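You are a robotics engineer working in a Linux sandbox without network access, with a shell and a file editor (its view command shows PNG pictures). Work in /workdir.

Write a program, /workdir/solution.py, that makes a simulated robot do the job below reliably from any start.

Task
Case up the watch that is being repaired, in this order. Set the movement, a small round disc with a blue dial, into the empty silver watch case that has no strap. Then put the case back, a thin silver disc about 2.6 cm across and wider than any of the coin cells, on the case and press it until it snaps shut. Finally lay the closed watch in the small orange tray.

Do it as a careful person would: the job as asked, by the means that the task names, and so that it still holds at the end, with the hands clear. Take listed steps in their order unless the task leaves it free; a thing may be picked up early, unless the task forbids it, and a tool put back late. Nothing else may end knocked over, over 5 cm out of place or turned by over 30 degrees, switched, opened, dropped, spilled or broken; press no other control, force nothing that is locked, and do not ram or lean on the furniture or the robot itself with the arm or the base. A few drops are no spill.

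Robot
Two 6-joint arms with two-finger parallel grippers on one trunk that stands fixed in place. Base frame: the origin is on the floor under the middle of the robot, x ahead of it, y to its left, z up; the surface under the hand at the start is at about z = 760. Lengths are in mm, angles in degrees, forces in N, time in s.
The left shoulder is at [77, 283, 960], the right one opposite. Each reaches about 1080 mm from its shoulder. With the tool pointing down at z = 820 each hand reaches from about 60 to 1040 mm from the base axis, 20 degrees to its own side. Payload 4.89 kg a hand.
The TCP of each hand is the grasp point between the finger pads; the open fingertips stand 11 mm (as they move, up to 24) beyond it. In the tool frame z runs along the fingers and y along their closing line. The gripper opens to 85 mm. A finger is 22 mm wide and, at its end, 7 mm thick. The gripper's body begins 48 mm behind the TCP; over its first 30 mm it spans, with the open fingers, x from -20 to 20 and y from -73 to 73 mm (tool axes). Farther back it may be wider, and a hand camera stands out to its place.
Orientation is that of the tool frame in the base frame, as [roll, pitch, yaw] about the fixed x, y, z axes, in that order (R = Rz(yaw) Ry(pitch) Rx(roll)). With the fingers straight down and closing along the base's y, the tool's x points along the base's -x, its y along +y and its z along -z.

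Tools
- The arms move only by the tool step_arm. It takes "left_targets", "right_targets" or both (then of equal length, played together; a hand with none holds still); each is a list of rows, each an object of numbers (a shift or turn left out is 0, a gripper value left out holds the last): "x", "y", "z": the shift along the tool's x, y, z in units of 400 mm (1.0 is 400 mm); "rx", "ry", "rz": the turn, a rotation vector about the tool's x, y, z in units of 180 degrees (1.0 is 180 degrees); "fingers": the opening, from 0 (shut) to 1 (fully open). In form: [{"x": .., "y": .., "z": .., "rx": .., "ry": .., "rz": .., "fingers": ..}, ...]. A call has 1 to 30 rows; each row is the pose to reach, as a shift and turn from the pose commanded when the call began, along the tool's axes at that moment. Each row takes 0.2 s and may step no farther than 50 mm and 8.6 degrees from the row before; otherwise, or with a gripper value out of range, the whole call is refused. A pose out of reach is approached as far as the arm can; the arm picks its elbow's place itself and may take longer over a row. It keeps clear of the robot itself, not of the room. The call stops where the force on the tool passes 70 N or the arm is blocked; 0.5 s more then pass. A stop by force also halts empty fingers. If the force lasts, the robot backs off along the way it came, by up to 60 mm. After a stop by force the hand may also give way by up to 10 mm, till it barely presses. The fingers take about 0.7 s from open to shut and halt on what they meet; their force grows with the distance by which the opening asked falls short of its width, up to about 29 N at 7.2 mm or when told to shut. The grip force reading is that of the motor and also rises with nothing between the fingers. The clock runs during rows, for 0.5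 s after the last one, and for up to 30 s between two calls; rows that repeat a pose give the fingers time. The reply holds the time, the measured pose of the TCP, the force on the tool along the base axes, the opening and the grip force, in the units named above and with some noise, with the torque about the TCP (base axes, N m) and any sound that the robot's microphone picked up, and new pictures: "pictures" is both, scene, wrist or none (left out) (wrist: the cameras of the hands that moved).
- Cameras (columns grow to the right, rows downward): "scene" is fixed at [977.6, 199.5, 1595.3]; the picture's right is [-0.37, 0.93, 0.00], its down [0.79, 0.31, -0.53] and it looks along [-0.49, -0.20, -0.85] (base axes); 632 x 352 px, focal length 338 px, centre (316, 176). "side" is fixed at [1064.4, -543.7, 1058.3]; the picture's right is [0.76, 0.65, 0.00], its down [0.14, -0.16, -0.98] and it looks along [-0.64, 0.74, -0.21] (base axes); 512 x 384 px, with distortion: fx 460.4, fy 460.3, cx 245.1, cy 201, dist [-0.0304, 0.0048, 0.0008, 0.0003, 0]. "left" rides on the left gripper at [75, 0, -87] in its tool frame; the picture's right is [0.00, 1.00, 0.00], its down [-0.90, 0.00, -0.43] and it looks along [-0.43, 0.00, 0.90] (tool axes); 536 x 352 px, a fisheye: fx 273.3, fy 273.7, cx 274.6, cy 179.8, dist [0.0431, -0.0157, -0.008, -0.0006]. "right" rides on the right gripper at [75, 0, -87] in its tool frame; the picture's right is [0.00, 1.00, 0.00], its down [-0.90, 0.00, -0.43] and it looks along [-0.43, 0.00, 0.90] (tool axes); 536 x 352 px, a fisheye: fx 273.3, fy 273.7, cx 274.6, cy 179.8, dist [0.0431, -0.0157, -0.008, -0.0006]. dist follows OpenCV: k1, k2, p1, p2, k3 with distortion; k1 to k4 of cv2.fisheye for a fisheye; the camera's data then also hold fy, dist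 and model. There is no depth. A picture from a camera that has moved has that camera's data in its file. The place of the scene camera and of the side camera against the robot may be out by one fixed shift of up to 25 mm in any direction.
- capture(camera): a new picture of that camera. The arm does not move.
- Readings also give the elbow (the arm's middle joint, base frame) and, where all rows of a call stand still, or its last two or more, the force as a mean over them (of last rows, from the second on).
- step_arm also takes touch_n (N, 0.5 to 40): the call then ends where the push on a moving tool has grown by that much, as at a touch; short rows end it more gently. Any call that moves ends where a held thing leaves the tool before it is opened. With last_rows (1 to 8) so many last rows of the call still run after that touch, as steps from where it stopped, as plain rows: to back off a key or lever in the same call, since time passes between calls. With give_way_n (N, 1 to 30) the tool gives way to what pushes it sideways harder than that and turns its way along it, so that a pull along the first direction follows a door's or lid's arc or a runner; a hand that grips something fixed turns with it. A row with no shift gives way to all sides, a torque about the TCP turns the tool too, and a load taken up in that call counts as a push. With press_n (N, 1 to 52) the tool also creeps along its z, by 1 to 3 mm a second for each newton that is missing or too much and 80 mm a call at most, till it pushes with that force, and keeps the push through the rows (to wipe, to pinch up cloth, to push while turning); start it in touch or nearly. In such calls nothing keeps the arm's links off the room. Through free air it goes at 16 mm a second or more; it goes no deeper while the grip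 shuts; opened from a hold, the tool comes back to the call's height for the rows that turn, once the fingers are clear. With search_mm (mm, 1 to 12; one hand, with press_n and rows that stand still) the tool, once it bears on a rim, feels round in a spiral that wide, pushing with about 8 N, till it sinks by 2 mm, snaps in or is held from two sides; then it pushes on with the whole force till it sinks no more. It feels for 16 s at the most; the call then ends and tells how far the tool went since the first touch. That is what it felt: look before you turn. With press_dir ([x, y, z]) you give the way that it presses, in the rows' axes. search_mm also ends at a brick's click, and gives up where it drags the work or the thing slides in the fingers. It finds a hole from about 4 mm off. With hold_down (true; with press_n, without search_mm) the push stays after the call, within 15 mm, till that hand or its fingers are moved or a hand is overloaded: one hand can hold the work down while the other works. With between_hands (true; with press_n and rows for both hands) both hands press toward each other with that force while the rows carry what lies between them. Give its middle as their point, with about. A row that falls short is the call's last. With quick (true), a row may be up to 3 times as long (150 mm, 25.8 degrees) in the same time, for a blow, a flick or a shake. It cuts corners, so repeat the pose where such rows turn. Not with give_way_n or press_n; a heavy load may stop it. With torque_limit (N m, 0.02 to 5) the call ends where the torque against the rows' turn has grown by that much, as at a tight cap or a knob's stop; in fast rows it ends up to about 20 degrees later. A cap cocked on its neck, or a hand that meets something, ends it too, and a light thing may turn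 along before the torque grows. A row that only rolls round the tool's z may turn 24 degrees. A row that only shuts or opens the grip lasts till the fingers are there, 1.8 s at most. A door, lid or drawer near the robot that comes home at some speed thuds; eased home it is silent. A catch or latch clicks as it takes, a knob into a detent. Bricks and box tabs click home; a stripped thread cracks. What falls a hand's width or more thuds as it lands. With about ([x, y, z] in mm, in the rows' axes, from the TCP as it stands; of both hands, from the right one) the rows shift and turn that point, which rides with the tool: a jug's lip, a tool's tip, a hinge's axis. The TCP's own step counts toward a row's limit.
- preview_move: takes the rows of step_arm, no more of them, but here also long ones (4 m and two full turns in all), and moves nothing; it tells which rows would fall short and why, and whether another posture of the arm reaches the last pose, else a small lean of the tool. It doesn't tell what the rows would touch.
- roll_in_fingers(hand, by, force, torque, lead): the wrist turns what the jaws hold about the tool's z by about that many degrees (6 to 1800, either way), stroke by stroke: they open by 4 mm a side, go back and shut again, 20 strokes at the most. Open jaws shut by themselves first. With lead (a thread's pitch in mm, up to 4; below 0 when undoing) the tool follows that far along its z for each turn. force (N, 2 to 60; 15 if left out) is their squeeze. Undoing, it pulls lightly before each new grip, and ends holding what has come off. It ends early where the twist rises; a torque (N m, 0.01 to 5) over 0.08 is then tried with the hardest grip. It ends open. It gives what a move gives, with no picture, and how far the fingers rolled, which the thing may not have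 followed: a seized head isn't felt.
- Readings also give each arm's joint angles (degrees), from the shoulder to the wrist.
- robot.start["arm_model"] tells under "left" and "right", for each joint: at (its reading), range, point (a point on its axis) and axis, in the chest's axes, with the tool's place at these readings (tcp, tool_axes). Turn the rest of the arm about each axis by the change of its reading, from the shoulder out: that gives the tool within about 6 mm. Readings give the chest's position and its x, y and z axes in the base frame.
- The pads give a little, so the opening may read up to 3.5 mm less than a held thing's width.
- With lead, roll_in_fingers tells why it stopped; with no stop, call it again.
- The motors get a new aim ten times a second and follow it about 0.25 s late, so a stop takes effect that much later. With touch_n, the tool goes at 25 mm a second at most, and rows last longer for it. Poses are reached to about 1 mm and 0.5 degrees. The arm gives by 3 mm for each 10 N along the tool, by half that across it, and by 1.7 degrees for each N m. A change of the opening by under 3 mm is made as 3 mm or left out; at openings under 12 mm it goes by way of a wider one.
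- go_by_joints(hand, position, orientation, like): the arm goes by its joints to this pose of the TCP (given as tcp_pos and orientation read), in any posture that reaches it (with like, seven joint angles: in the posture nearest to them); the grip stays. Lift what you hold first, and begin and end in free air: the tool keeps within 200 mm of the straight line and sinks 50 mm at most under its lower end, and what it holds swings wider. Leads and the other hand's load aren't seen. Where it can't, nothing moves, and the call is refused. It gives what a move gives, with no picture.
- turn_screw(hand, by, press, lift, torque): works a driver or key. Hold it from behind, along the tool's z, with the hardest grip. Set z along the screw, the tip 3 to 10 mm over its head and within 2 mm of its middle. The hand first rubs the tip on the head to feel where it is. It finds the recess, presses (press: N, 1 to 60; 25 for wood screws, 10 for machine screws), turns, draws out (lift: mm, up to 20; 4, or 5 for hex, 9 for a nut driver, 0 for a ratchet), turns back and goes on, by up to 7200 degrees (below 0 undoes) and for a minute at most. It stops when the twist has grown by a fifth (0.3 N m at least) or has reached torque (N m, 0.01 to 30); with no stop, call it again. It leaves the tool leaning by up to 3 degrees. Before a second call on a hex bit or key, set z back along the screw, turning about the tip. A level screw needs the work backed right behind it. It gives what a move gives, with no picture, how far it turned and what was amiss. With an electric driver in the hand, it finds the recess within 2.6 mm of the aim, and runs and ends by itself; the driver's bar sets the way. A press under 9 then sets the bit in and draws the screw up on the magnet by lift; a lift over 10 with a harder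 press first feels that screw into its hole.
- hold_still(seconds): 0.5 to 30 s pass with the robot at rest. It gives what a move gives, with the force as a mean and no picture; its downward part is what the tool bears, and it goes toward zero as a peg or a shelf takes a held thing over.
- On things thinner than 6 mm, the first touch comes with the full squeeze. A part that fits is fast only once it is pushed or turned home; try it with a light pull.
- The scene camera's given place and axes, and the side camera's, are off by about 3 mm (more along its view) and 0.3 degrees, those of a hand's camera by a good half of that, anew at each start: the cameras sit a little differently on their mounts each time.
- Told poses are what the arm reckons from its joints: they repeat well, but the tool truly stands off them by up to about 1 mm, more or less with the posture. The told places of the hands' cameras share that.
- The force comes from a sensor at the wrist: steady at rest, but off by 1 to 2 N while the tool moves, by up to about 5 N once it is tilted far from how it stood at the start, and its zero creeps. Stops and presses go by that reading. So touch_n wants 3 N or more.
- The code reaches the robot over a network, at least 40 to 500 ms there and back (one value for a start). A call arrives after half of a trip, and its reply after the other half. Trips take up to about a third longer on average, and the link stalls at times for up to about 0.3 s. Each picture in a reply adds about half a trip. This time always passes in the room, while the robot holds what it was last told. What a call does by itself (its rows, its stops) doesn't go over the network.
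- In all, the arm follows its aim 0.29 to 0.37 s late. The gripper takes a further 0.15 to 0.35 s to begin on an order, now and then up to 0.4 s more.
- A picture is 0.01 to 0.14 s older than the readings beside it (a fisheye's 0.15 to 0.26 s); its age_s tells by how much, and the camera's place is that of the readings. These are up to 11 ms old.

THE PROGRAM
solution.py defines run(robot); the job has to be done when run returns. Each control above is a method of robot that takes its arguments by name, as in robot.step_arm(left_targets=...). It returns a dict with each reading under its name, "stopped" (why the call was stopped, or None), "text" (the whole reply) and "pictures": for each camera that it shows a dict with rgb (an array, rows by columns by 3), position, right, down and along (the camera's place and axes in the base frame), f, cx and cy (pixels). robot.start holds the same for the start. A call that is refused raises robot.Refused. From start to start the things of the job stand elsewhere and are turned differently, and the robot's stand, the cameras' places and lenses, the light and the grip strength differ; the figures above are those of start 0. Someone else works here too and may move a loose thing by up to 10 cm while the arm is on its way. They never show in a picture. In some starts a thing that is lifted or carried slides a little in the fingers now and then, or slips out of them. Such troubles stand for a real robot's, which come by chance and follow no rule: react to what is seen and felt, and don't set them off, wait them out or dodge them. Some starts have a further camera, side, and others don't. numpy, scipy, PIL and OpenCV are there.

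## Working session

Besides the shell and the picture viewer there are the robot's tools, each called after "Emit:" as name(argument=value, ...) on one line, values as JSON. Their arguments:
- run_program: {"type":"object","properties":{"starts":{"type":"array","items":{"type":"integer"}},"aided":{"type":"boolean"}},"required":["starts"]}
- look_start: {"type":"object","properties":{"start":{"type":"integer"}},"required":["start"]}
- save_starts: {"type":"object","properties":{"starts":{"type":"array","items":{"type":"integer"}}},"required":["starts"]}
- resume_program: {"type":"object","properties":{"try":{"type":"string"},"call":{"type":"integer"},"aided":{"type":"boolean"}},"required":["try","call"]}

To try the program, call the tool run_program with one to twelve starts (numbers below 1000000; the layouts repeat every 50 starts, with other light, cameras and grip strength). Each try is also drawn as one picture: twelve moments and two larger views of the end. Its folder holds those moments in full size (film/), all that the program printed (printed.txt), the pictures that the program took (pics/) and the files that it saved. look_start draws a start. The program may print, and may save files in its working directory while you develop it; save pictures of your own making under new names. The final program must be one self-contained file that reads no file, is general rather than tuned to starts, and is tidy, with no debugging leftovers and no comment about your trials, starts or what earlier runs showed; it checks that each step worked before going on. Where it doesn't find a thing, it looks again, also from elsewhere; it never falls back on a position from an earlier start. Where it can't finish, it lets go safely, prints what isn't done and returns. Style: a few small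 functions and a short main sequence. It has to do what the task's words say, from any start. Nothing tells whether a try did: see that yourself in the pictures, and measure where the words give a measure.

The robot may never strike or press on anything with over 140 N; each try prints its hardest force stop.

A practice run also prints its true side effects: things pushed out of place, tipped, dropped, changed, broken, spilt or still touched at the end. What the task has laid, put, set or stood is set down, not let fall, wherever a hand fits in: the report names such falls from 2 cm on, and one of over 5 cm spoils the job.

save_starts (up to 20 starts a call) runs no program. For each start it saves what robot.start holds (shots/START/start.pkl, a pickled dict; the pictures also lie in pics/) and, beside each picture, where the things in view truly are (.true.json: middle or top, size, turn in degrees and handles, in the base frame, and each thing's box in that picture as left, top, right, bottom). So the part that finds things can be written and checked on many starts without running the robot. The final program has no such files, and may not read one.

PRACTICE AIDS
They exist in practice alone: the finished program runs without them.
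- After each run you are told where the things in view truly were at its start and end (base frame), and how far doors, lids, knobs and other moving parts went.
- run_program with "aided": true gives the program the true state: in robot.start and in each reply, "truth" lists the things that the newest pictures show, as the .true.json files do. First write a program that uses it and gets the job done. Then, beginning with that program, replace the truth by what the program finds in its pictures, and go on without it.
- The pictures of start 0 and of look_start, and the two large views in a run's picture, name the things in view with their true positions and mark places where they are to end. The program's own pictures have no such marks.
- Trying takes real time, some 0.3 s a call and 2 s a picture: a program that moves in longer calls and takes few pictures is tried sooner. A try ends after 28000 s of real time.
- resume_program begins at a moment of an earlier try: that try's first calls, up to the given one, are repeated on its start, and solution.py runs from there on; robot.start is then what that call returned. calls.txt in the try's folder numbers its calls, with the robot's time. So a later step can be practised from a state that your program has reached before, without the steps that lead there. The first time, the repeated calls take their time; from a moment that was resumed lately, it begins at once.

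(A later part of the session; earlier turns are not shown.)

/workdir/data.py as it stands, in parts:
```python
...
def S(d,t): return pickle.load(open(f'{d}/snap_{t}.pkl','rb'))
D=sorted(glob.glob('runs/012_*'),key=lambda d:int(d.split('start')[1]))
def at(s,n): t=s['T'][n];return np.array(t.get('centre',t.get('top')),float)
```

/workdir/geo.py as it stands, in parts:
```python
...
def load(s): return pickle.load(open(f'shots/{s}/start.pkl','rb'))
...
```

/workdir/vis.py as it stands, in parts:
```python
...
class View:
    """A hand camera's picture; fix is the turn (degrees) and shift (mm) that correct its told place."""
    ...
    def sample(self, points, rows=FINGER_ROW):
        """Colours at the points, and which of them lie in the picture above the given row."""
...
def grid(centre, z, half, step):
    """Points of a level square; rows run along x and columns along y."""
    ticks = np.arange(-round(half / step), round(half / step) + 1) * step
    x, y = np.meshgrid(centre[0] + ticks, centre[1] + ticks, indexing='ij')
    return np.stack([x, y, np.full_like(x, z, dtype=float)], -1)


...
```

```bash
cd /workdir && ls && cat lib1.py && cat vis.py && cat data.py && cat geo.py
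```

```text
crop.py
data.py
fix.pkl
geo.py
lib0.py
lib1.py
main0.py
mont.py
pics
runs
shots
sn.py
solution.py
start0
t1.py
t2.py
v
vis.py
import numpy as np, cv2, pickle
from scipy.spatial.transform import Rotation as Rot

def down(yaw):
    return Rot.from_euler('xyz',[180,0,180+yaw],degrees=True)

class Arm:
    def __init__(s,robot,name):
        s.robot=robot;s.name=name;s.last=robot.start
        s.cp=s.pos;s.cr=s.rot
    def get(s,k): return s.last[f'{s.name}_{k}']
    @property
    def pos(s): return np.array(s.get('tcp_pos'),float)
    @property
    def rot(s): return Rot.from_euler('xyz',s.get('orientation'),degrees=True)
    def move(s,pos,rot=None,step=45,fingers=None,hold=0,quiet=False,**kw):
        rot=s.cr if rot is None else rot; pos=np.array(pos,float)
        d=s.cr.inv().apply(pos-s.cp);w=(s.cr.inv()*rot).as_rotvec(degrees=True)
        n=int(max(1,np.ceil(np.linalg.norm(d)/step),np.ceil(np.linalg.norm(w)/8)))
        assert n+hold<=30
        rows=[dict(zip(('x','y','z','rx','ry','rz'),map(float,np.r_[d/400,w/180]*i/n))) for i in range(1,n+1)]
        if fingers is not None:
            for r in rows: r['fingers']=fingers/85
        s.last=s.robot.step_arm(**{s.name+'_targets':rows+[rows[-1]]*hold},**kw)
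        if s.last['stopped'] and np.linalg.norm(d)>1e-6:
            u=(pos-s.cp)/np.linalg.norm(pos-s.cp); s.cp=s.cp+u*((s.pos-s.cp)@u)
        else: s.cp=pos
        s.cr=rot
        if 'press_n' in kw: s.cp=s.pos
        if not quiet: s.show(np.round(pos,1))
        return s.last
    def show(s,tag):
        extra=[l for l in s.last['text'].split('\n') if not l.startswith(('left','right','time','chest','stopped'))]
        print(s.last['time_s'],tag,'at',s.pos,'F',s.get('force'),'w',s.get('width'),s.get('grasp_force'),(s.last['stopped'] or '')[:60],extra)
    def fine(s,pos,tol=0.25):
        pos=np.array(pos,float)
        s.move(pos,quiet=True,step=10)
        for i in range(6):
            e=pos-s.pos
            if np.abs(e).max()<=tol: break
            s.move(s.cp+e*0.8,quiet=True)
        s.show(('fine',i,np.round(pos,1).tolist()))
    def grip(s,w,**kw):
        s.last=s.robot.step_arm(**{s.name+'_targets':[dict(fingers=w/85)]},**kw); s.show(('grip',w))
    def snap(s,tag):
        r=s.robot.capture(camera=s.name)
        pickle.dump(dict(pic=r['pictures'][s.name],pos=s.pos,ori=s.get('orientation'),width=s.get('width'),truth=r.get('truth')),open(f'snap_{tag}.pkl','wb'))
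        s.truth={t['name']:t for t in r.get('truth',[])}
        for n in getattr(s,'watch',('watch movement','case back','watch case')):
            if n in s.truth: t=s.truth[n];print('     ',tag,n,t['centre'],t['yaw'],t['tilt'],t['foot_top_z'])
        return r
    def at(s,name):
        t=s.truth[name];return np.array(t.get('centre',t.get('top')),float)
import numpy as np, cv2
from scipy import ndimage, optimize
from scipy.spatial.transform import Rotation

FINGER_ROW = 200


class View:
    """A hand camera's picture; fix is the turn (degrees) and shift (mm) that correct its told place."""

    def __init__(self, picture, fix=np.zeros(6)):
        self.picture = picture
        told = np.column_stack([picture['right'], picture['down'], picture['along']])
        self.axes = told @ Rotation.from_rotvec(fix[:3], degrees=True).as_matrix()
        self.eye = np.asarray(picture['position']) + told @ fix[3:]

    def pixels(self, points):
        p = self.picture
        x, y, z = np.moveaxis((points - self.eye) @ self.axes, -1, 0)
        r = np.hypot(x, y) + 1e-9
        angle = np.minimum(np.arctan2(r, z), 1.3)
        bent = angle * (1 + sum(k * angle ** (2 * i + 2) for i, k in enumerate(p['dist'])))
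        return p['cx'] + p['f'] * bent * x / r, p['cy'] + p['fy'] * bent * y / r

    def sample(self, points, rows=FINGER_ROW):
        """Colours at the points, and which of them lie in the picture above the given row."""
        u, v = self.pixels(points)
        rgb = self.picture['rgb']
        colours = cv2.remap(rgb.astype(np.float32), u.astype(np.float32), v.astype(np.float32),
                            cv2.INTER_CUBIC, borderMode=cv2.BORDER_REPLICATE)
        in_lens = np.hypot(u - self.picture['cx'], v - self.picture['cy']) < self.picture['f']
        return np.maximum(colours, 0), in_lens & (u > 1) & (u < rgb.shape[1] - 2) & (v > 1) & (v < rows)


def grid(centre, z, half, step):
    """Points of a level square; rows run along x and columns along y."""
    ticks = np.arange(-round(half / step), round(half / step) + 1) * step
    x, y = np.meshgrid(centre[0] + ticks, centre[1] + ticks, indexing='ij')
    return np.stack([x, y, np.full_like(x, z, dtype=float)], -1)


def blur(image, sigma):
    return cv2.GaussianBlur(np.asarray(image, np.float32), (0, 0), sigma)


def grain(colours):
    """Fine texture as a grey picture, free of light and shade."""
    grey = np.log(colours.mean(-1) + 10)
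    fine = blur(grey, 0.8) - blur(grey, 5)
    return np.clip(128 + 45 * fine / np.sqrt(blur(fine ** 2, 12) + 1e-4), 0, 255).astype(np.uint8)


def fit_camera(pictures, table, dbg=False):
    """The correction under which the table's grain lies in the same place in all pictures."""
    fix = np.zeros(6)
    for _ in range(2):
        views = [View(p, fix) for p in pictures]
        step = 0.6
        plane = grid(views[0].eye + [30, 0, 0], table, 110, step)
        images, masks = zip(*[(grain(c), cv2.erode(ok.astype(np.uint8), np.ones((25, 25))))
                              for c, ok in (v.sample(plane) for v in views)])
        pairs = []
        for i in range(1, len(views)):
            a = cv2.goodFeaturesToTrack(images[0], 300, 0.01, 8, mask=masks[0] & masks[i], blockSize=15)
            b, ok, error = cv2.calcOpticalFlowPyrLK(images[0], images[i], a, None, winSize=(25, 25), maxLevel=2)
            ok = (ok[:, 0] == 1) & (error[:, 0] < 25)
            rays = [(plane[0, 0] + step * np.c_[q[ok, 0, ::-1], np.zeros(ok.sum())] - v.eye) @ v.axes
                    for q, v in ((a, views[0]), (b, views[i]))]
            pairs.append((i, rays))

        def gaps(trial):
            def ground(picture, rays):
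                view = View(picture, trial)
                rays = rays @ view.axes.T
                return view.eye[:2] + rays[:, :2] * (table - view.eye[2]) / rays[:, 2:]
            return np.concatenate([(ground(pictures[0], a) - ground(pictures[i], b)).ravel() for i, (a, b) in pairs])

        fix = optimize.least_squares(gaps, fix, loss='cauchy', f_scale=0.2).x
        if dbg: print('   ', [len(a) for i, (a, b) in pairs], np.round(fix, 2), np.round(np.median(np.abs(gaps(fix))), 3))
    return fix, np.median(np.abs(gaps(fix)))
import pickle,glob,numpy as np
def S(d,t): return pickle.load(open(f'{d}/snap_{t}.pkl','rb'))
D=sorted(glob.glob('runs/012_*'),key=lambda d:int(d.split('start')[1]))
def at(s,n): t=s['T'][n];return np.array(t.get('centre',t.get('top')),float)
import numpy as np,cv2,pickle,json,glob
def load(s): return pickle.load(open(f'shots/{s}/start.pkl','rb'))
def truth(s):
    th={}
    for f in glob.glob(f'shots/{s}/pics/*.true.json'):
        for t in json.load(open(f))['things']: th.setdefault(t['name'],t)
    return th
def project(p,P):
    d=np.asarray(P,float)-np.asarray(p['position'])
    x=d@np.asarray(p['right']);y=d@np.asarray(p['down']);z=d@np.asarray(p['along'])
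    f=p['f'];fy=p.get('fy',f)
    if p.get('model')=='fisheye':
        r=np.hypot(x,y)+1e-9;th=np.arctan2(r,z);k=p['dist']
        td=th*(1+k[0]*th**2+k[1]*th**4+k[2]*th**6+k[3]*th**8)
        u=p['cx']+f*td*x/r;v=p['cy']+fy*td*y/r; bad=th>1.3
    else:
        a=x/z;b=y/z;bad=z<=0
        if 'dist' in p:
            k=p['dist'];r2=a*a+b*b;g=1+k[0]*r2+k[1]*r2**2+k[4]*r2**3
            a,b=a*g+2*k[2]*a*b+k[3]*(r2+2*a*a),b*g+k[2]*(r2+2*b*b)+2*k[3]*a*b
            bad=bad|(r2>1.5)
        u=p['cx']+f*a;v=p['cy']+fy*b
    return np.where(bad,-1e4,u),np.where(bad,-1e4,v)
def ortho(p,x0,x1,y0,y1,z,res,interp=cv2.INTER_CUBIC):
    xs=np.arange(x1,x0,-res);ys=np.arange(y1,y0,-res)
    X,Y=np.meshgrid(xs,ys,indexing='ij')
    u,v=project(p,np.stack([X,Y,np.full_like(X,z)],-1))
    return cv2.remap(p['rgb'],u.astype(np.float32),v.astype(np.float32),interp)
```

```bash
cd /workdir && cat t2.py && cat crop.py && cat main0.py && ls runs && nproc && free -g && python -c "import cv2,scipy,numpy;print(cv2.__version__,scipy.__version__,numpy.__version__)"
```

```text
from vis import *;from data import *;import time
fx={}
for d in D:
    for h in 'lr':
        t=time.process_time();P=[S(d,f'cal{h}{i}')['pic'] for i in range(5)]
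        f,e=fit_camera(P,760);f2,e2=fit_camera(P[:4],760);f3,e3=fit_camera(P[:3]+P[4:],760);fx[d,h]=f
        print(d[9:],h,np.round(f,2),round(e,3),'| d',np.round(f2-f,2),np.round(f3-f,2),round(time.process_time()-t,1))
pickle.dump(fx,open('fix.pkl','wb'))
import sys,pickle,cv2,numpy as np,glob
d=sorted(glob.glob('runs/*'))[-1] if sys.argv[1]=='last' else glob.glob(f'runs/{sys.argv[1]}*')[0]
x0,x1,y0,y1,k,n=map(float,sys.argv[2].split(','));n=int(n)
ims=[]
for t in sys.argv[3:]:
    s=pickle.load(open(f'{d}/snap_{t}.pkl','rb'))
    im=cv2.resize(s['pic']['rgb'][int(y0):int(y1),int(x0):int(x1),::-1],None,fx=k,fy=k,interpolation=cv2.INTER_CUBIC);cv2.putText(im,t,(5,20),0,0.6,(0,255,255),2);ims.append(im)
while len(ims)%n: ims.append(ims[0]*0)
cv2.imwrite('v/a.png',np.vstack([np.hstack(ims[i:i+n]) for i in range(0,len(ims),n)]))
def run(robot):
    L=Arm(robot,'left');R=Arm(robot,'right'); L.watch=R.watch=[]
    T={t['name']:t for t in robot.start['truth']}
    def snap(A,tag):
        r=A.snap(tag); T.update(A.truth)
        d=pickle.load(open(f'snap_{tag}.pkl','rb')); d['T']=dict(T); d['hand']=A.name; pickle.dump(d,open(f'snap_{tag}.pkl','wb'))
    at=lambda n: np.array(T[n].get('centre',T[n].get('top')),float)
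    def clamp(A,p):
        b=np.array([60,420 if A is L else -420.]);p=np.array(p,float);d=p[:2]-b;m=np.sqrt(808**2-(p[2]-718)**2)+100
        p[:2]=b+d*min(1,m/np.linalg.norm(d));return p
    def go(A,p,yaw=None,**k):
        r=A.move(clamp(A,p),None if yaw is None else down(yaw),quiet=True,**k)
        if r['stopped'] or np.linalg.norm(A.pos-A.cp)>3: A.show('ODD')
    for A in (L,R): go(A,[*A.pos[:2],1080],0)
    go(L,[330,680,1100])
    for A,s in ((R,-1),(L,1)):
        for i,(x,y) in enumerate(((330,330),(330,90),(540,330),(540,90),(740,330),(740,90))):
            go(A,[x,s*y,1060],0); snap(A,f'sv{A.name[0]}{i}')
        for n in (['watch movement'] if A is L else ['orange parts tray']):
            c=clamp(A,[*at(n)[:2],1100])
            for i,d in enumerate(((-25,-25),(-75,25),(-25,25),(25,25),(25,-25))):
                go(A,c+[*d,0] ,0); snap(A,f'st{A.name[0]}{i}')
        go(A,[400,s*100,1060],0); go(A,[400,s*100,830],0)
        for i,(dx,z,yaw) in enumerate(((0,830,0),(0,830,-50),(0,830,50),(-50,830,0),(-20,900,0))):
            go(A,[400+dx,s*100,z],yaw); snap(A,f'cal{A.name[0]}{i}')
        if A is R:
            t=at('orange parts tray')
            go(A,[*A.cp[:2],930]); go(A,[t[0]-10,t[1],930],0); snap(A,'tray0'); t=at('orange parts tray'); go(A,[t[0]-10,t[1],850],0); snap(A,'tray1')
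            go(A,[*A.cp[:2],1080],0); go(A,[330,-680,1100])
    for n,tag in (('watch case','case'),('case back','back')):
        go(L,[*L.cp[:2],930],0,fingers=26)
        c=at(n); go(L,[c[0]+30,c[1],930]); snap(L,tag+'0')
        for i,(off,z,yaw) in enumerate(((45,830,0),(45,830,0),(35,808,0),(35,808,70),(35,808,-70),(0,801,-70))):
            c=at(n); o=off*np.array([np.cos(np.radians(yaw)),np.sin(np.radians(yaw))])
            go(L,[*(c[:2]+o),z],yaw); snap(L,f'{tag}{i+1}')
    go(L,[*L.cp[:2],950],0); c=at('watch movement'); go(L,[*c[:2],950],0); snap(L,'mov0')
    for i,(z,yaw) in enumerate(((870,0),(832,0),(832,-30))):
        c=at('watch movement'); go(L,[*c[:2],z],yaw); snap(L,f'mov{i+1}')
    go(L,[*L.cp[:2],950])
003_start3
004_start3
005_start3
006_start3
007_start3
008_start3
009_start3
010_start3
011_start3
012_start0
012_start13
012_start17
012_start20
012_start26
012_start28
012_start35
012_start8
2
               total        used        free      shared  buff/cache   available
Mem:               3           0           3           0           0           3
Swap:              0           0           0
4.12.0 1.16.1 2.3.5
```

View /workdir/start0/pics/000_scene.png

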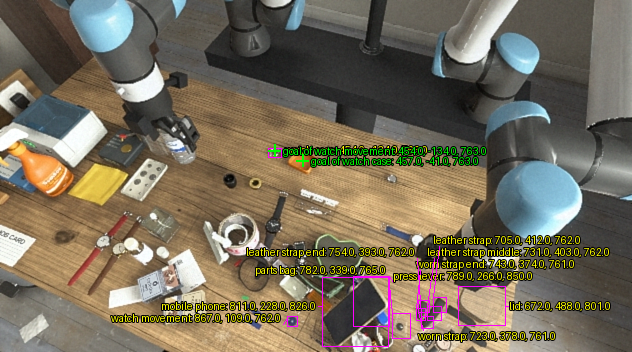

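```bash
cd /workdir && python crop.py 012_start0 0,536,0,352,1,3 svl0 svl1 svl2 svl3 svl4 svl5 svr0 svr1 svr2 svr3 svr4 svr5 && cp v/a.png v/b.png && python crop.py 012_start0 0,536,0,352,1,3 case0 case1 case3 case4 case6 back0 back1 back3 back6 mov0 mov1 mov2
```

```text
(no output)
```

View /workdir/v/b.png

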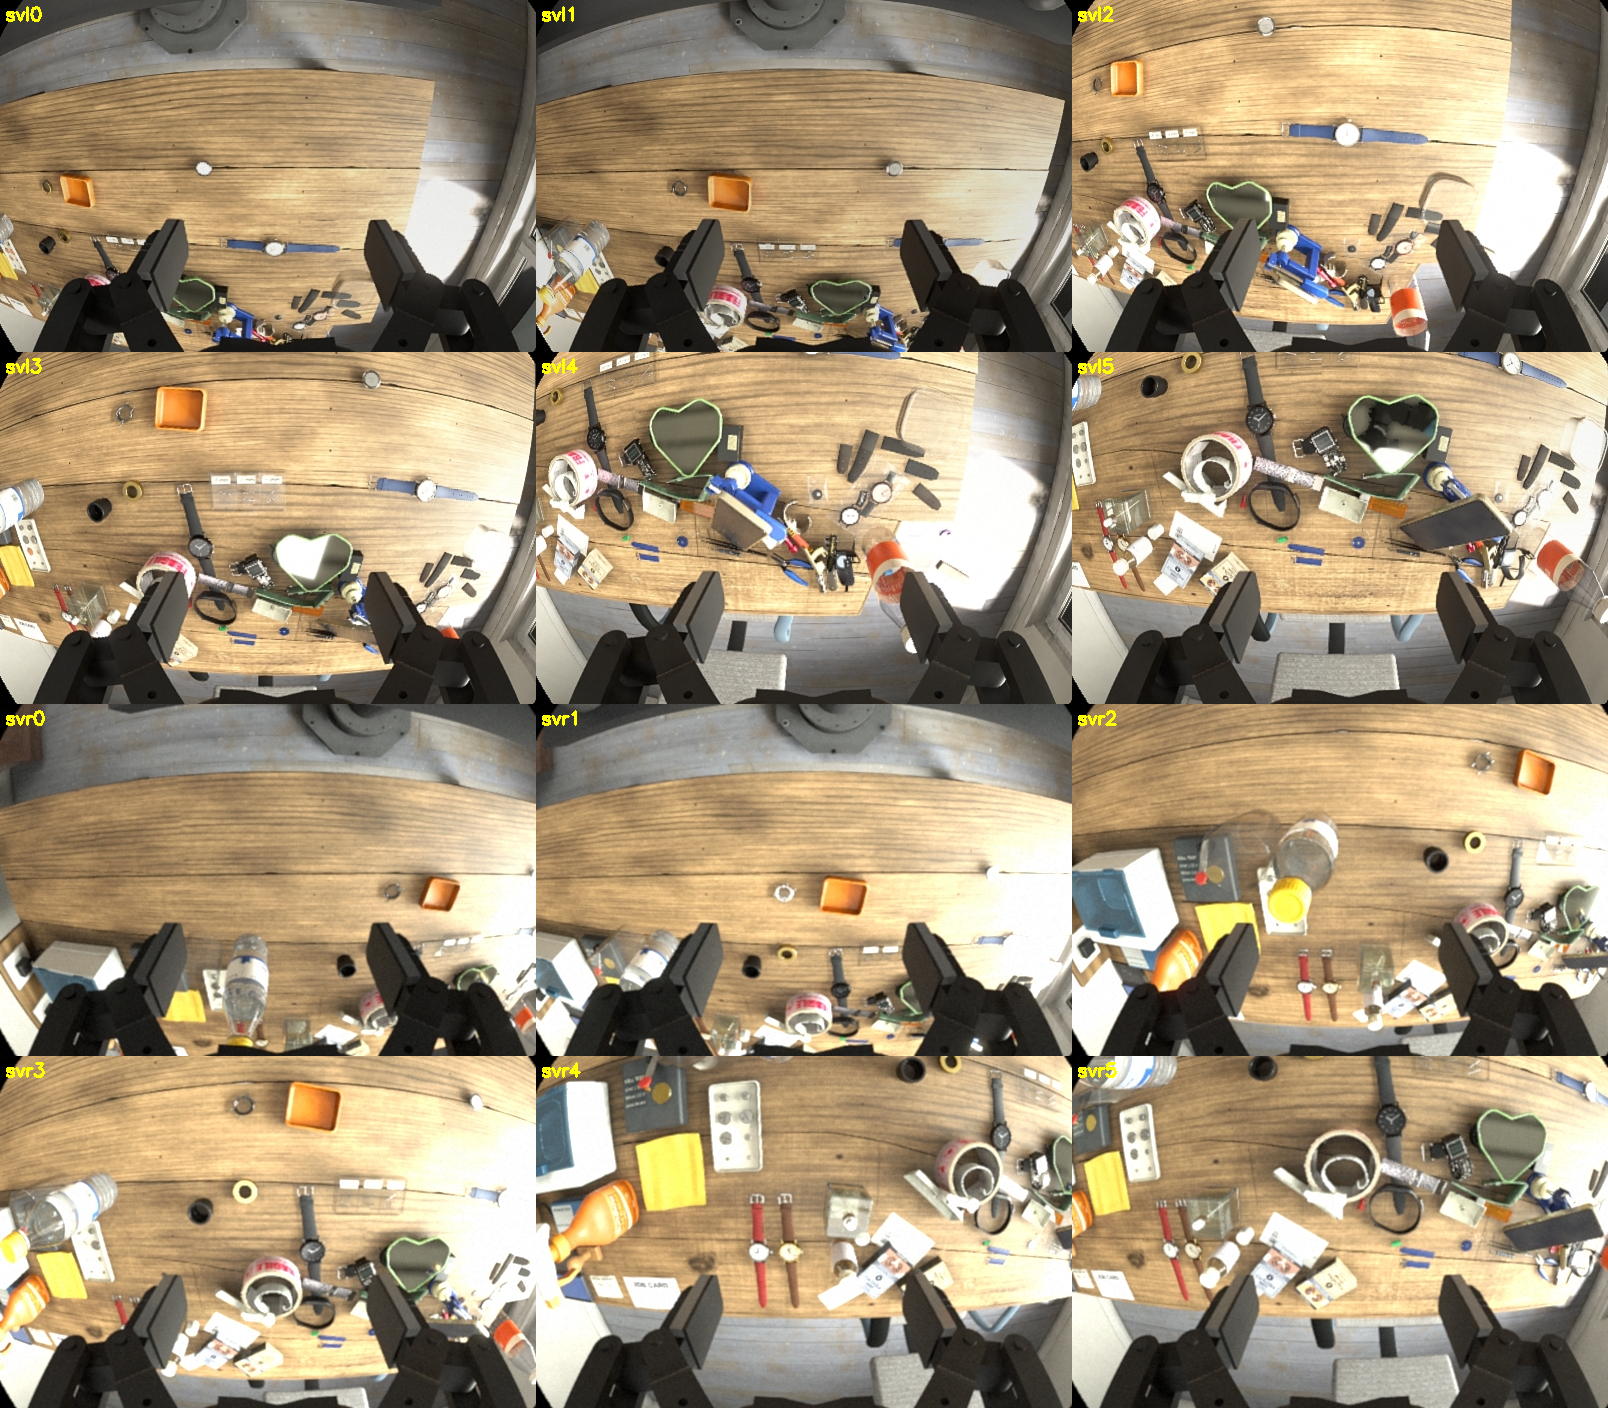

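View /workdir/v/a.png

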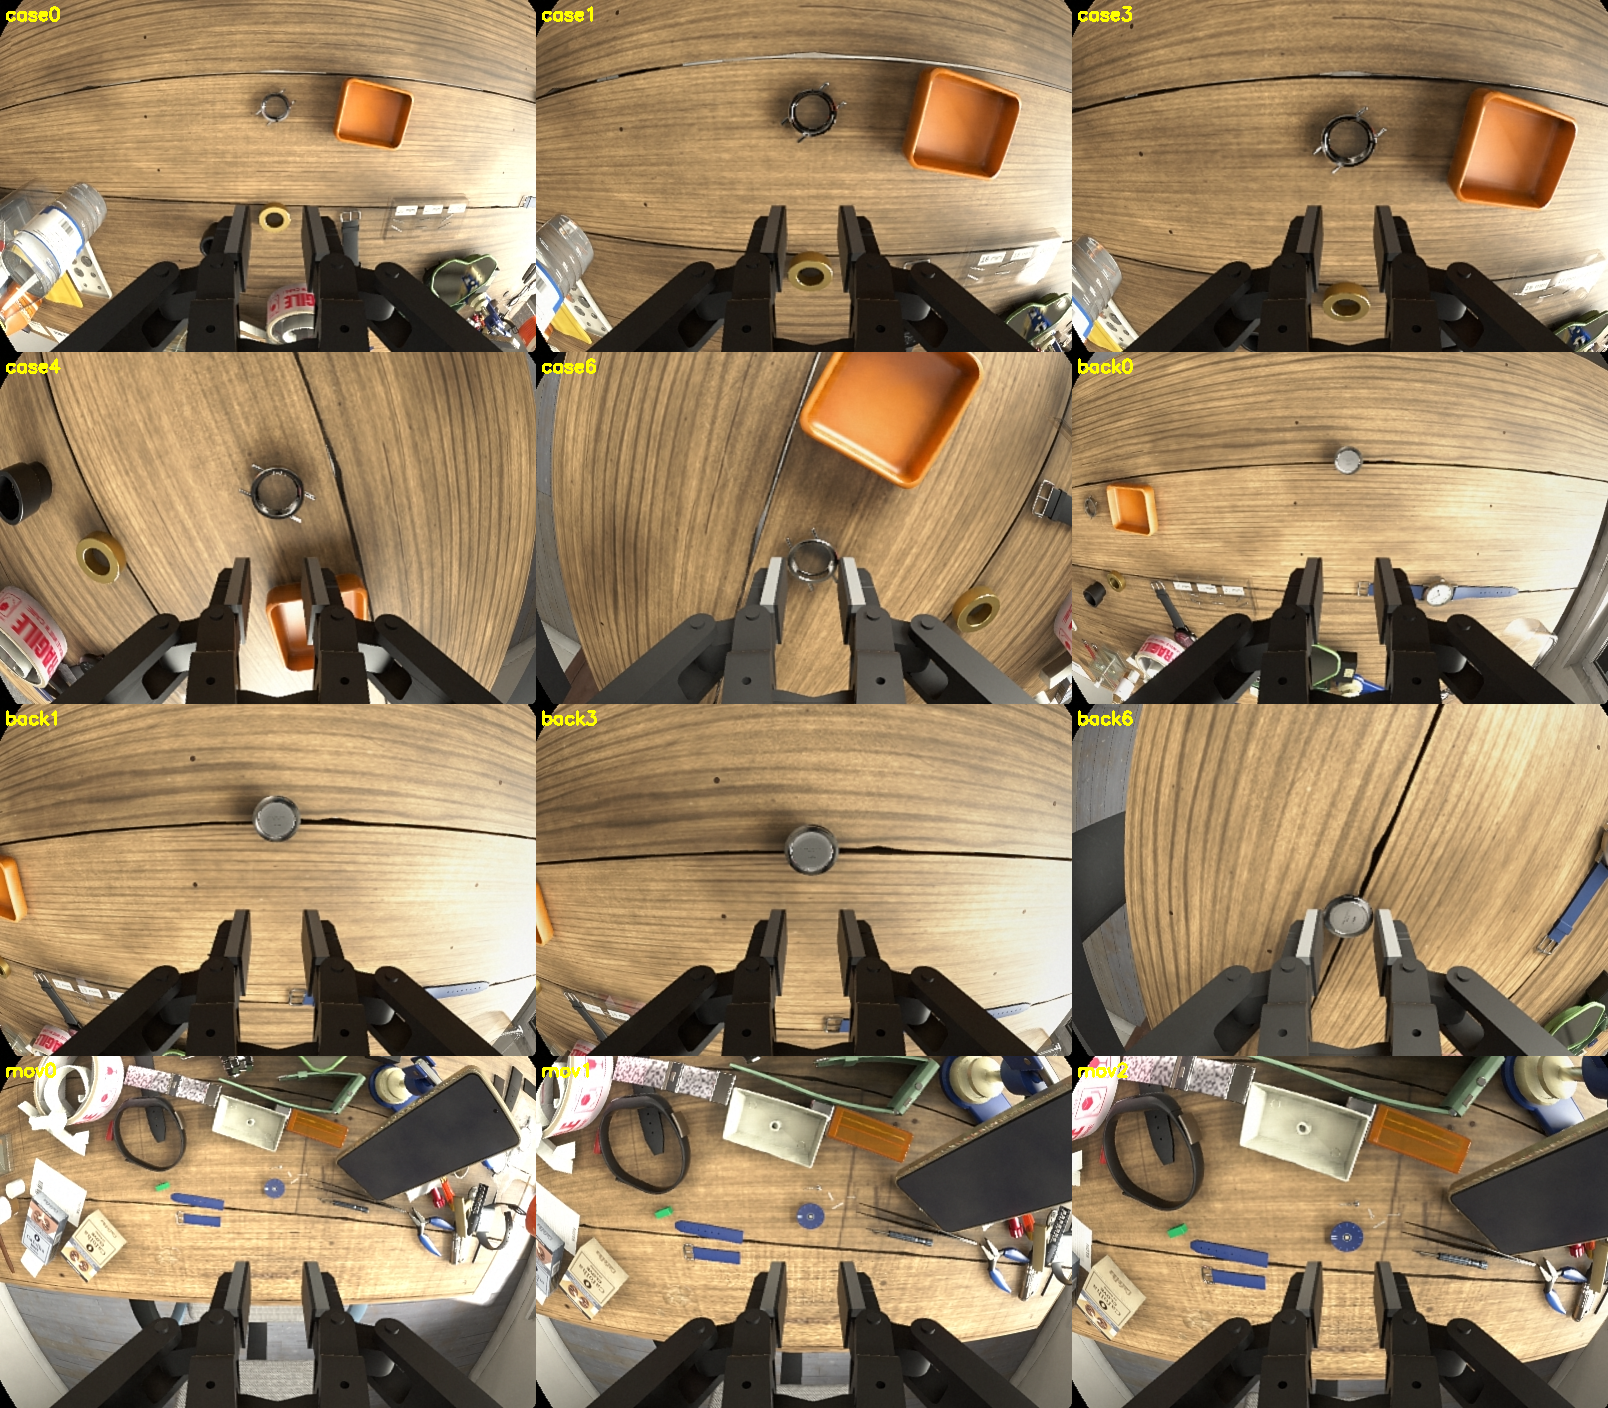

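```bash
cd /workdir && python - <<'E'
import json,glob
j=json.load(open('shots/0/pics/000_scene.true.json')) if glob.glob('shots/0/pics/000_scene.true.json') else json.load(open(glob.glob('shots/0/pics/*.true.json')[0]))
print(j.keys())
for k in j:
    if k!='things': print(k,j[k])
for t in j['things']:
    if t['name'] in('watch movement','watch case','case back','orange parts tray'): print(t)
from data import *
s=S(D[0],'case1');print({k:(v if k!='rgb' else v.shape) for k,v in s['pic'].items()}, s['pos'],s['ori'])
print(sorted(s['T'].keys()))
E
cat runs/009_start3/printed.txt | cut -c1-220
```

```text
dict_keys(['time_s', 'things'])
time_s 0.0
{'name': 'watch movement', 'centre': [867.0, 109.0, 762.0], 'size': [21.0, 21.0, 5.0], 'yaw': 90.0, 'tilt': 0, 'foot_top_z': [760.0, 765.0], 'box': [287, 316, 297, 326]}
{'name': 'watch case', 'centre': [454.0, -134.0, 763.0], 'size': [37.0, 27.0, 7.0], 'yaw': -48.0, 'tilt': 0, 'foot_top_z': [760.0, 767.0], 'box': [268, 148, 281, 157]}
{'name': 'orange parts tray', 'top': [457.0, -41.0, 763.0], 'size': [60.0, 50.0], 'yaw': 86.0}
{'position': array([ 423.5, -134.7,  916.5]), 'right': array([-0.0017,  1.    ,  0.    ]), 'down': array([0.9025, 0.0016, 0.4305]), 'along': array([ 4.305e-01,  8.000e-04, -9.025e-01]), 'f': 273.3, 'cx': 274.6, 'cy': 179.8, 'fy': 273.7, 'dist': array([ 0.0431, -0.0157, -0.008 , -0.0006]), 'model': 'fisheye', 'age_s': 0.166, 'rgb': (352, 536, 3)} [ 499.2 -134.1  830. ] [179.9, 0.0, -180.0]
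['bar box lid', 'black cap', 'black chronograph', 'black tweezers', 'black watch head', 'black watch long strap', 'black watch short strap', 'blue watch long strap', 'blue watch short strap', 'bracelet watch', 'brown watch short strap', 'button cell', 'case back', 'case press', 'cell box', 'cell box lid', 'cell tester', 'cell tray', 'cleaner cover', 'clear tub', 'coin cell', 'display stand', 'drink bottle', 'empty lighter', 'eyeglass loupe', 'fitness band', 'frosted cap', 'green watch', 'green watch long strap', 'green watch short strap', 'heart mirror', 'leather strap', 'leather strap end', 'leather strap middle', 'lid', 'long spring bar', 'medium spring bar', 'mesh strap', 'mesh strap end', 'mesh strap middle', 'mobile phone', 'movement holder', 'oil bottle', 'orange parts tray', 'parts bag', 'parts tray', 'plastic beaker', 'press lever', 'press ram', 'red nozzle', 'red watch short strap', 'resin watch short strap', 'scent bottle', 'short spring bar', 'spare movement', 'spring bar box', 'stand clip', 'stand foot', 'stopped watch', 'strap buckle', 'tape roll', 'tester arm', 'tweezer leaf', 'ultrasonic cleaner', 'watch case', 'watch case well', 'watch movement', 'water bottle', 'worn strap', 'worn strap end']
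      hi watch movement [817.0, 59.0, 762.0] 90.0 0 [760.0, 765.0]
      hi case back [365.0, 170.0, 771.0] 90.0 0 [770.0, 771.0]
      hi watch case [433.0, -77.0, 763.0] 46.0 0 [760.0, 767.0]
      m60 watch movement [817.0, 59.0, 762.0] 90.0 0 [760.0, 765.0]
16.7 ('fine', 3, [817.0, 59.0, 789.0]) at [817.2  58.6 788.8] F [0.5, 0.1, 0.2] w 26.0 0.1  []
      m0 watch movement [817.0, 59.0, 762.0] 90.0 0 [760.0, 765.0]
21.0 [816.7  58.8 779.8] at [817.1  58.6 784.2] F [-0.2, -0.1, 1.5] w 26.0 0.2 stopped in row 13 (left hand): the force on the tool changed []
22.9 ('grip', 0) at [817.1  58.5 784.5] F [-0.2, -0.2, 1.6] w 21.2 42.9  []
      m1 watch movement [817.0, 58.0, 763.0] 90.0 0 [760.0, 765.0]
      m2 watch movement [818.0, 59.0, 792.0] 90.0 0 [790.0, 795.0]
      c1 watch movement [464.0, -77.0, 790.0] 120.0 0 [788.0, 793.0]
      c1 watch case [433.0, -77.0, 763.0] 46.0 0 [760.0, 767.0]
      c2 watch movement [464.0, -77.0, 776.0] 120.0 0 [773.0, 778.0]
      c2 watch case [433.0, -77.0, 763.0] 46.0 0 [760.0, 767.0]
45.4 ('fine', 5, [433.0, -77.0, 795.0]) at [433.4 -77.1 794.5] F [0.0, -0.1, 0.2] w 21.2 43.1  []
      c3 watch movement [433.0, -77.0, 773.0] 120.0 0 [770.0, 775.0]
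      c3 watch case [433.0, -77.0, 763.0] 46.0 0 [760.0, 767.0]
      c3 case back [365.0, 170.0, 771.0] 90.0 0 [770.0, 771.0]
49.6 [432.8 -76.7 784. ] at [433.4 -76.7 791.2] F [-0.2, 0.3, 0.4] w 21.2 42.9 stopped in row 12 (left hand): the force on the tool changed []
      c4 watch movement [433.0, -77.0, 769.0] 120.0 0 [767.0, 772.0]
      c4 watch case [433.0, -77.0, 763.0] 46.0 0 [760.0, 767.0]
      c4 case back [365.0, 170.0, 771.0] 90.0 0 [770.0, 771.0]
52.0 ('grip', 25) at [433.4 -76.8 791.2] F [-0.1, 0.2, -0.3] w 24.8 0.1  []
53.5 [432.8 -76.7 811.2] at [433.  -76.4 811. ] F [-0.3, 0.1, -0.6] w 24.8 0.1  []
      c5 watch movement [433.0, -77.0, 765.0] 121.0 7 [761.0, 769.0]
      c5 watch case [433.0, -77.0, 763.0] 46.0 0 [760.0, 767.0]
      c5 case back [365.0, 170.0, 771.0] 90.0 0 [770.0, 771.0]
      c6 watch movement [433.0, -77.0, 765.0] 121.0 7 [761.0, 769.0]
      c6 watch case [433.0, -77.0, 763.0] 46.0 0 [760.0, 767.0]
      b0 watch movement [433.0, -77.0, 765.0] 121.0 7 [761.0, 769.0]
      b0 watch case [433.0, -77.0, 763.0] 46.0 0 [760.0, 767.0]
      b0 case back [365.0, 170.0, 771.0] 90.0 0 [770.0, 771.0]
61.9 ('fine', 0, [365.0, 170.0, 790.5]) at [365.3 169.7 790.4] F [0.2, 0.5, 0.8] w 33.6 0.1  []
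      b1 watch movement [433.0, -77.0, 765.0] 121.0 7 [761.0, 769.0]
      b1 watch case [433.0, -77.0, 763.0] 46.0 0 [760.0, 767.0]
      b1 case back [365.0, 170.0, 771.0] 90.0 0 [770.0, 771.0]
64.4 ('grip', 0) at [365.3 169.7 790.5] F [0.3, 0.4, 0.8] w 25.6 42.8  []
      b2 watch movement [433.0, -77.0, 765.0] 121.0 7 [761.0, 769.0]
      b2 watch case [433.0, -77.0, 763.0] 46.0 0 [760.0, 767.0]
      b2 case back [365.0, 170.0, 770.0] 90.0 0 [770.0, 771.0]
      b3 watch movement [433.0, -77.0, 765.0] 121.0 7 [761.0, 769.0]
      b3 watch case [433.0, -77.0, 763.0] 46.0 0 [760.0, 767.0]
      b3 case back [365.0, 170.0, 801.0] 90.0 0 [800.0, 802.0]
      b4 watch movement [433.0, -77.0, 765.0] 121.0 7 [761.0, 769.0]
      b4 watch case [433.0, -77.0, 763.0] 46.0 0 [760.0, 767.0]
      b4 case back [469.0, -77.0, 793.0] 90.0 0 [792.0, 794.0]
82.4 ('fine', 5, [433.0, -77.0, 796.0]) at [433.4 -77.4 796.1] F [0.2, 0.1, -0.2] w 25.6 41.9  []
      b5 watch movement [433.0, -77.0, 765.0] 121.0 7 [761.0, 769.0]
      b5 watch case [433.0, -77.0, 763.0] 46.0 0 [760.0, 767.0]
      b5 case back [433.0, -77.0, 776.0] 90.0 0 [776.0, 777.0]
87.1 [432.5 -77.2 783. ] at [433.6 -77.7 790.8] F [0.4, 0.3, 0.7] w 25.6 42.9 stopped in row 15 (left hand): the force on the tool changed []
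      b6 watch movement [433.0, -77.0, 765.0] 121.0 7 [761.0, 769.0]
      b6 watch case [433.0, -77.0, 763.0] 46.0 0 [760.0, 767.0]
      b6 case back [434.0, -77.0, 771.0] 90.0 0 [770.0, 772.0]
89.5 ('grip', 31) at [433.6 -77.7 790.8] F [0.3, 0.2, 0.3] w 31.2 0.0  []
91.0 [432.5 -77.2 810.8] at [432.9 -76.9 810.5] F [0.2, 0.0, 0.0] w 31.2 0.0  []
      b7 watch movement [435.0, -78.0, 765.0] 121.0 7 [761.0, 769.0]
      b7 watch case [435.0, -78.0, 763.0] 46.0 0 [760.0, 767.0]
      b7 case back [435.0, -78.0, 769.0] 84.0 0 [768.0, 769.0]
93.8 ('grip', 0) at [433.  -76.9 810.5] F [0.2, 0.0, -0.1] w 0.0 33.0  []
103.3 ('fine', 5, [433.0, -77.0, 796.0]) at [433.1 -77.  795.5] F [0.5, 0.2, 0.4] w 0.0 32.4  []
106.3 [432.6 -77.1 786. ] at [433.3 -77.2 793.6] F [0.0, -0.2, 0.8] w 0.0 33.6 stopped in row 10 (left hand): the force on the tool changed []
108.8 [432.6 -77.1 793.6] at [433.6 -77.7 793.3] F [-2.0, 1.3, 9.6] w 0.0 32.9  []
111.3 [433.6 -77.7 793.3] at [433.8 -77.9 792.9] F [-2.7, 1.9, 20.8] w 0.0 33.2  []
113.9 [433.8 -77.9 792.9] at [434.6 -78.5 792.7] F [-3.1, 2.4, 29.4] w 0.0 33.4  []
116.4 [434.6 -78.5 792.7] at [434.8 -79.2 792.6] F [-3.2, 3.9, 40.6] w 0.0 32.7  []
119.0 [434.8 -79.2 792.6] at [435.1 -79.5 791.7] F [-4.3, 5.0, 51.9] w 0.0 33.2  ['heard: snap']
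120.9 [435.1 -79.5 831.7] at [432.7 -77.1 809.2] F [0.2, 0.1, 0.4] w 0.0 32.4  []
122.8 ('grip', 36) at [432.8 -77.2 809.3] F [0.2, 0.0, 0.0] w 36.0 0.1  []
      b8 watch movement [436.0, -79.0, 765.0] 122.0 6 [761.0, 769.0]
      b8 watch case [436.0, -79.0, 763.0] 46.0 0 [760.0, 767.0]
      b8 case back [436.0, -79.0, 768.0] 84.0 0 [767.0, 768.0]
```

```bash
cd /workdir && cat > t3.py <<'E'
from vis import *;from data import *;import sys
fx=pickle.load(open('fix.pkl','rb'))
name,z,tags=sys.argv[1],float(sys.argv[2]),sys.argv[3:]
rows=[]
for t in tags:
    row=[]
    for d in D:
        s=S(d,t);v=View(s['pic'],fx[d,'l']);c=at(s,name)
        im,ok=v.sample(grid(c,z,22,0.2),352)
        row.append(np.clip(im,0,255).astype(np.uint8)[::-1,::-1,::-1])
    rows.append(np.hstack(row))
cv2.imwrite('v/a.png',np.vstack(rows))
E
python t3.py 'watch case' 766.7 case0 case2 case3 case4 case6; python - <<'E'
import sys;sys.path.insert(0,'/workdir')
import os;os.chdir('/workdir')
from data import *
s=S(D[0],'case1');print(s['T']['watch case well'], s['T']['black cap'],s['T']['case back'],s['T']['spare movement'],s['T']['coin cell'],s['T']['movement holder'])
E
```

```text
{'name': 'watch case well', 'top': [454.0, -134.0, 763.0], 'size': [23.0, 23.0], 'yaw': -126.0} {'name': 'black cap', 'centre': [415.0, 220.0, 765.0], 'size': [17.0, 17.0, 10.0], 'yaw': 90.0, 'tilt': 0, 'foot_top_z': [760.0, 770.0]} {'name': 'case back', 'centre': [415.0, 220.0, 771.0], 'size': [26.0, 26.0, 1.0], 'yaw': 90.0, 'tilt': 0, 'foot_top_z': [770.0, 771.0]} {'name': 'spare movement', 'centre': [787.0, 338.0, 762.0], 'size': [15.0, 15.0, 3.0], 'yaw': 91.0, 'tilt': 0, 'foot_top_z': [760.0, 763.0]} {'name': 'coin cell', 'centre': [695.0, -450.0, 765.0], 'size': [19.0, 19.0, 2.0], 'yaw': -110.0, 'tilt': 0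, 'foot_top_z': [764.0, 766.0]} {'name': 'movement holder', 'centre': [575.0, -135.0, 765.0], 'size': [34.0, 34.0, 11.0], 'yaw': 90.0, 'tilt': 0, 'foot_top_z': [760.0, 771.0]}
```

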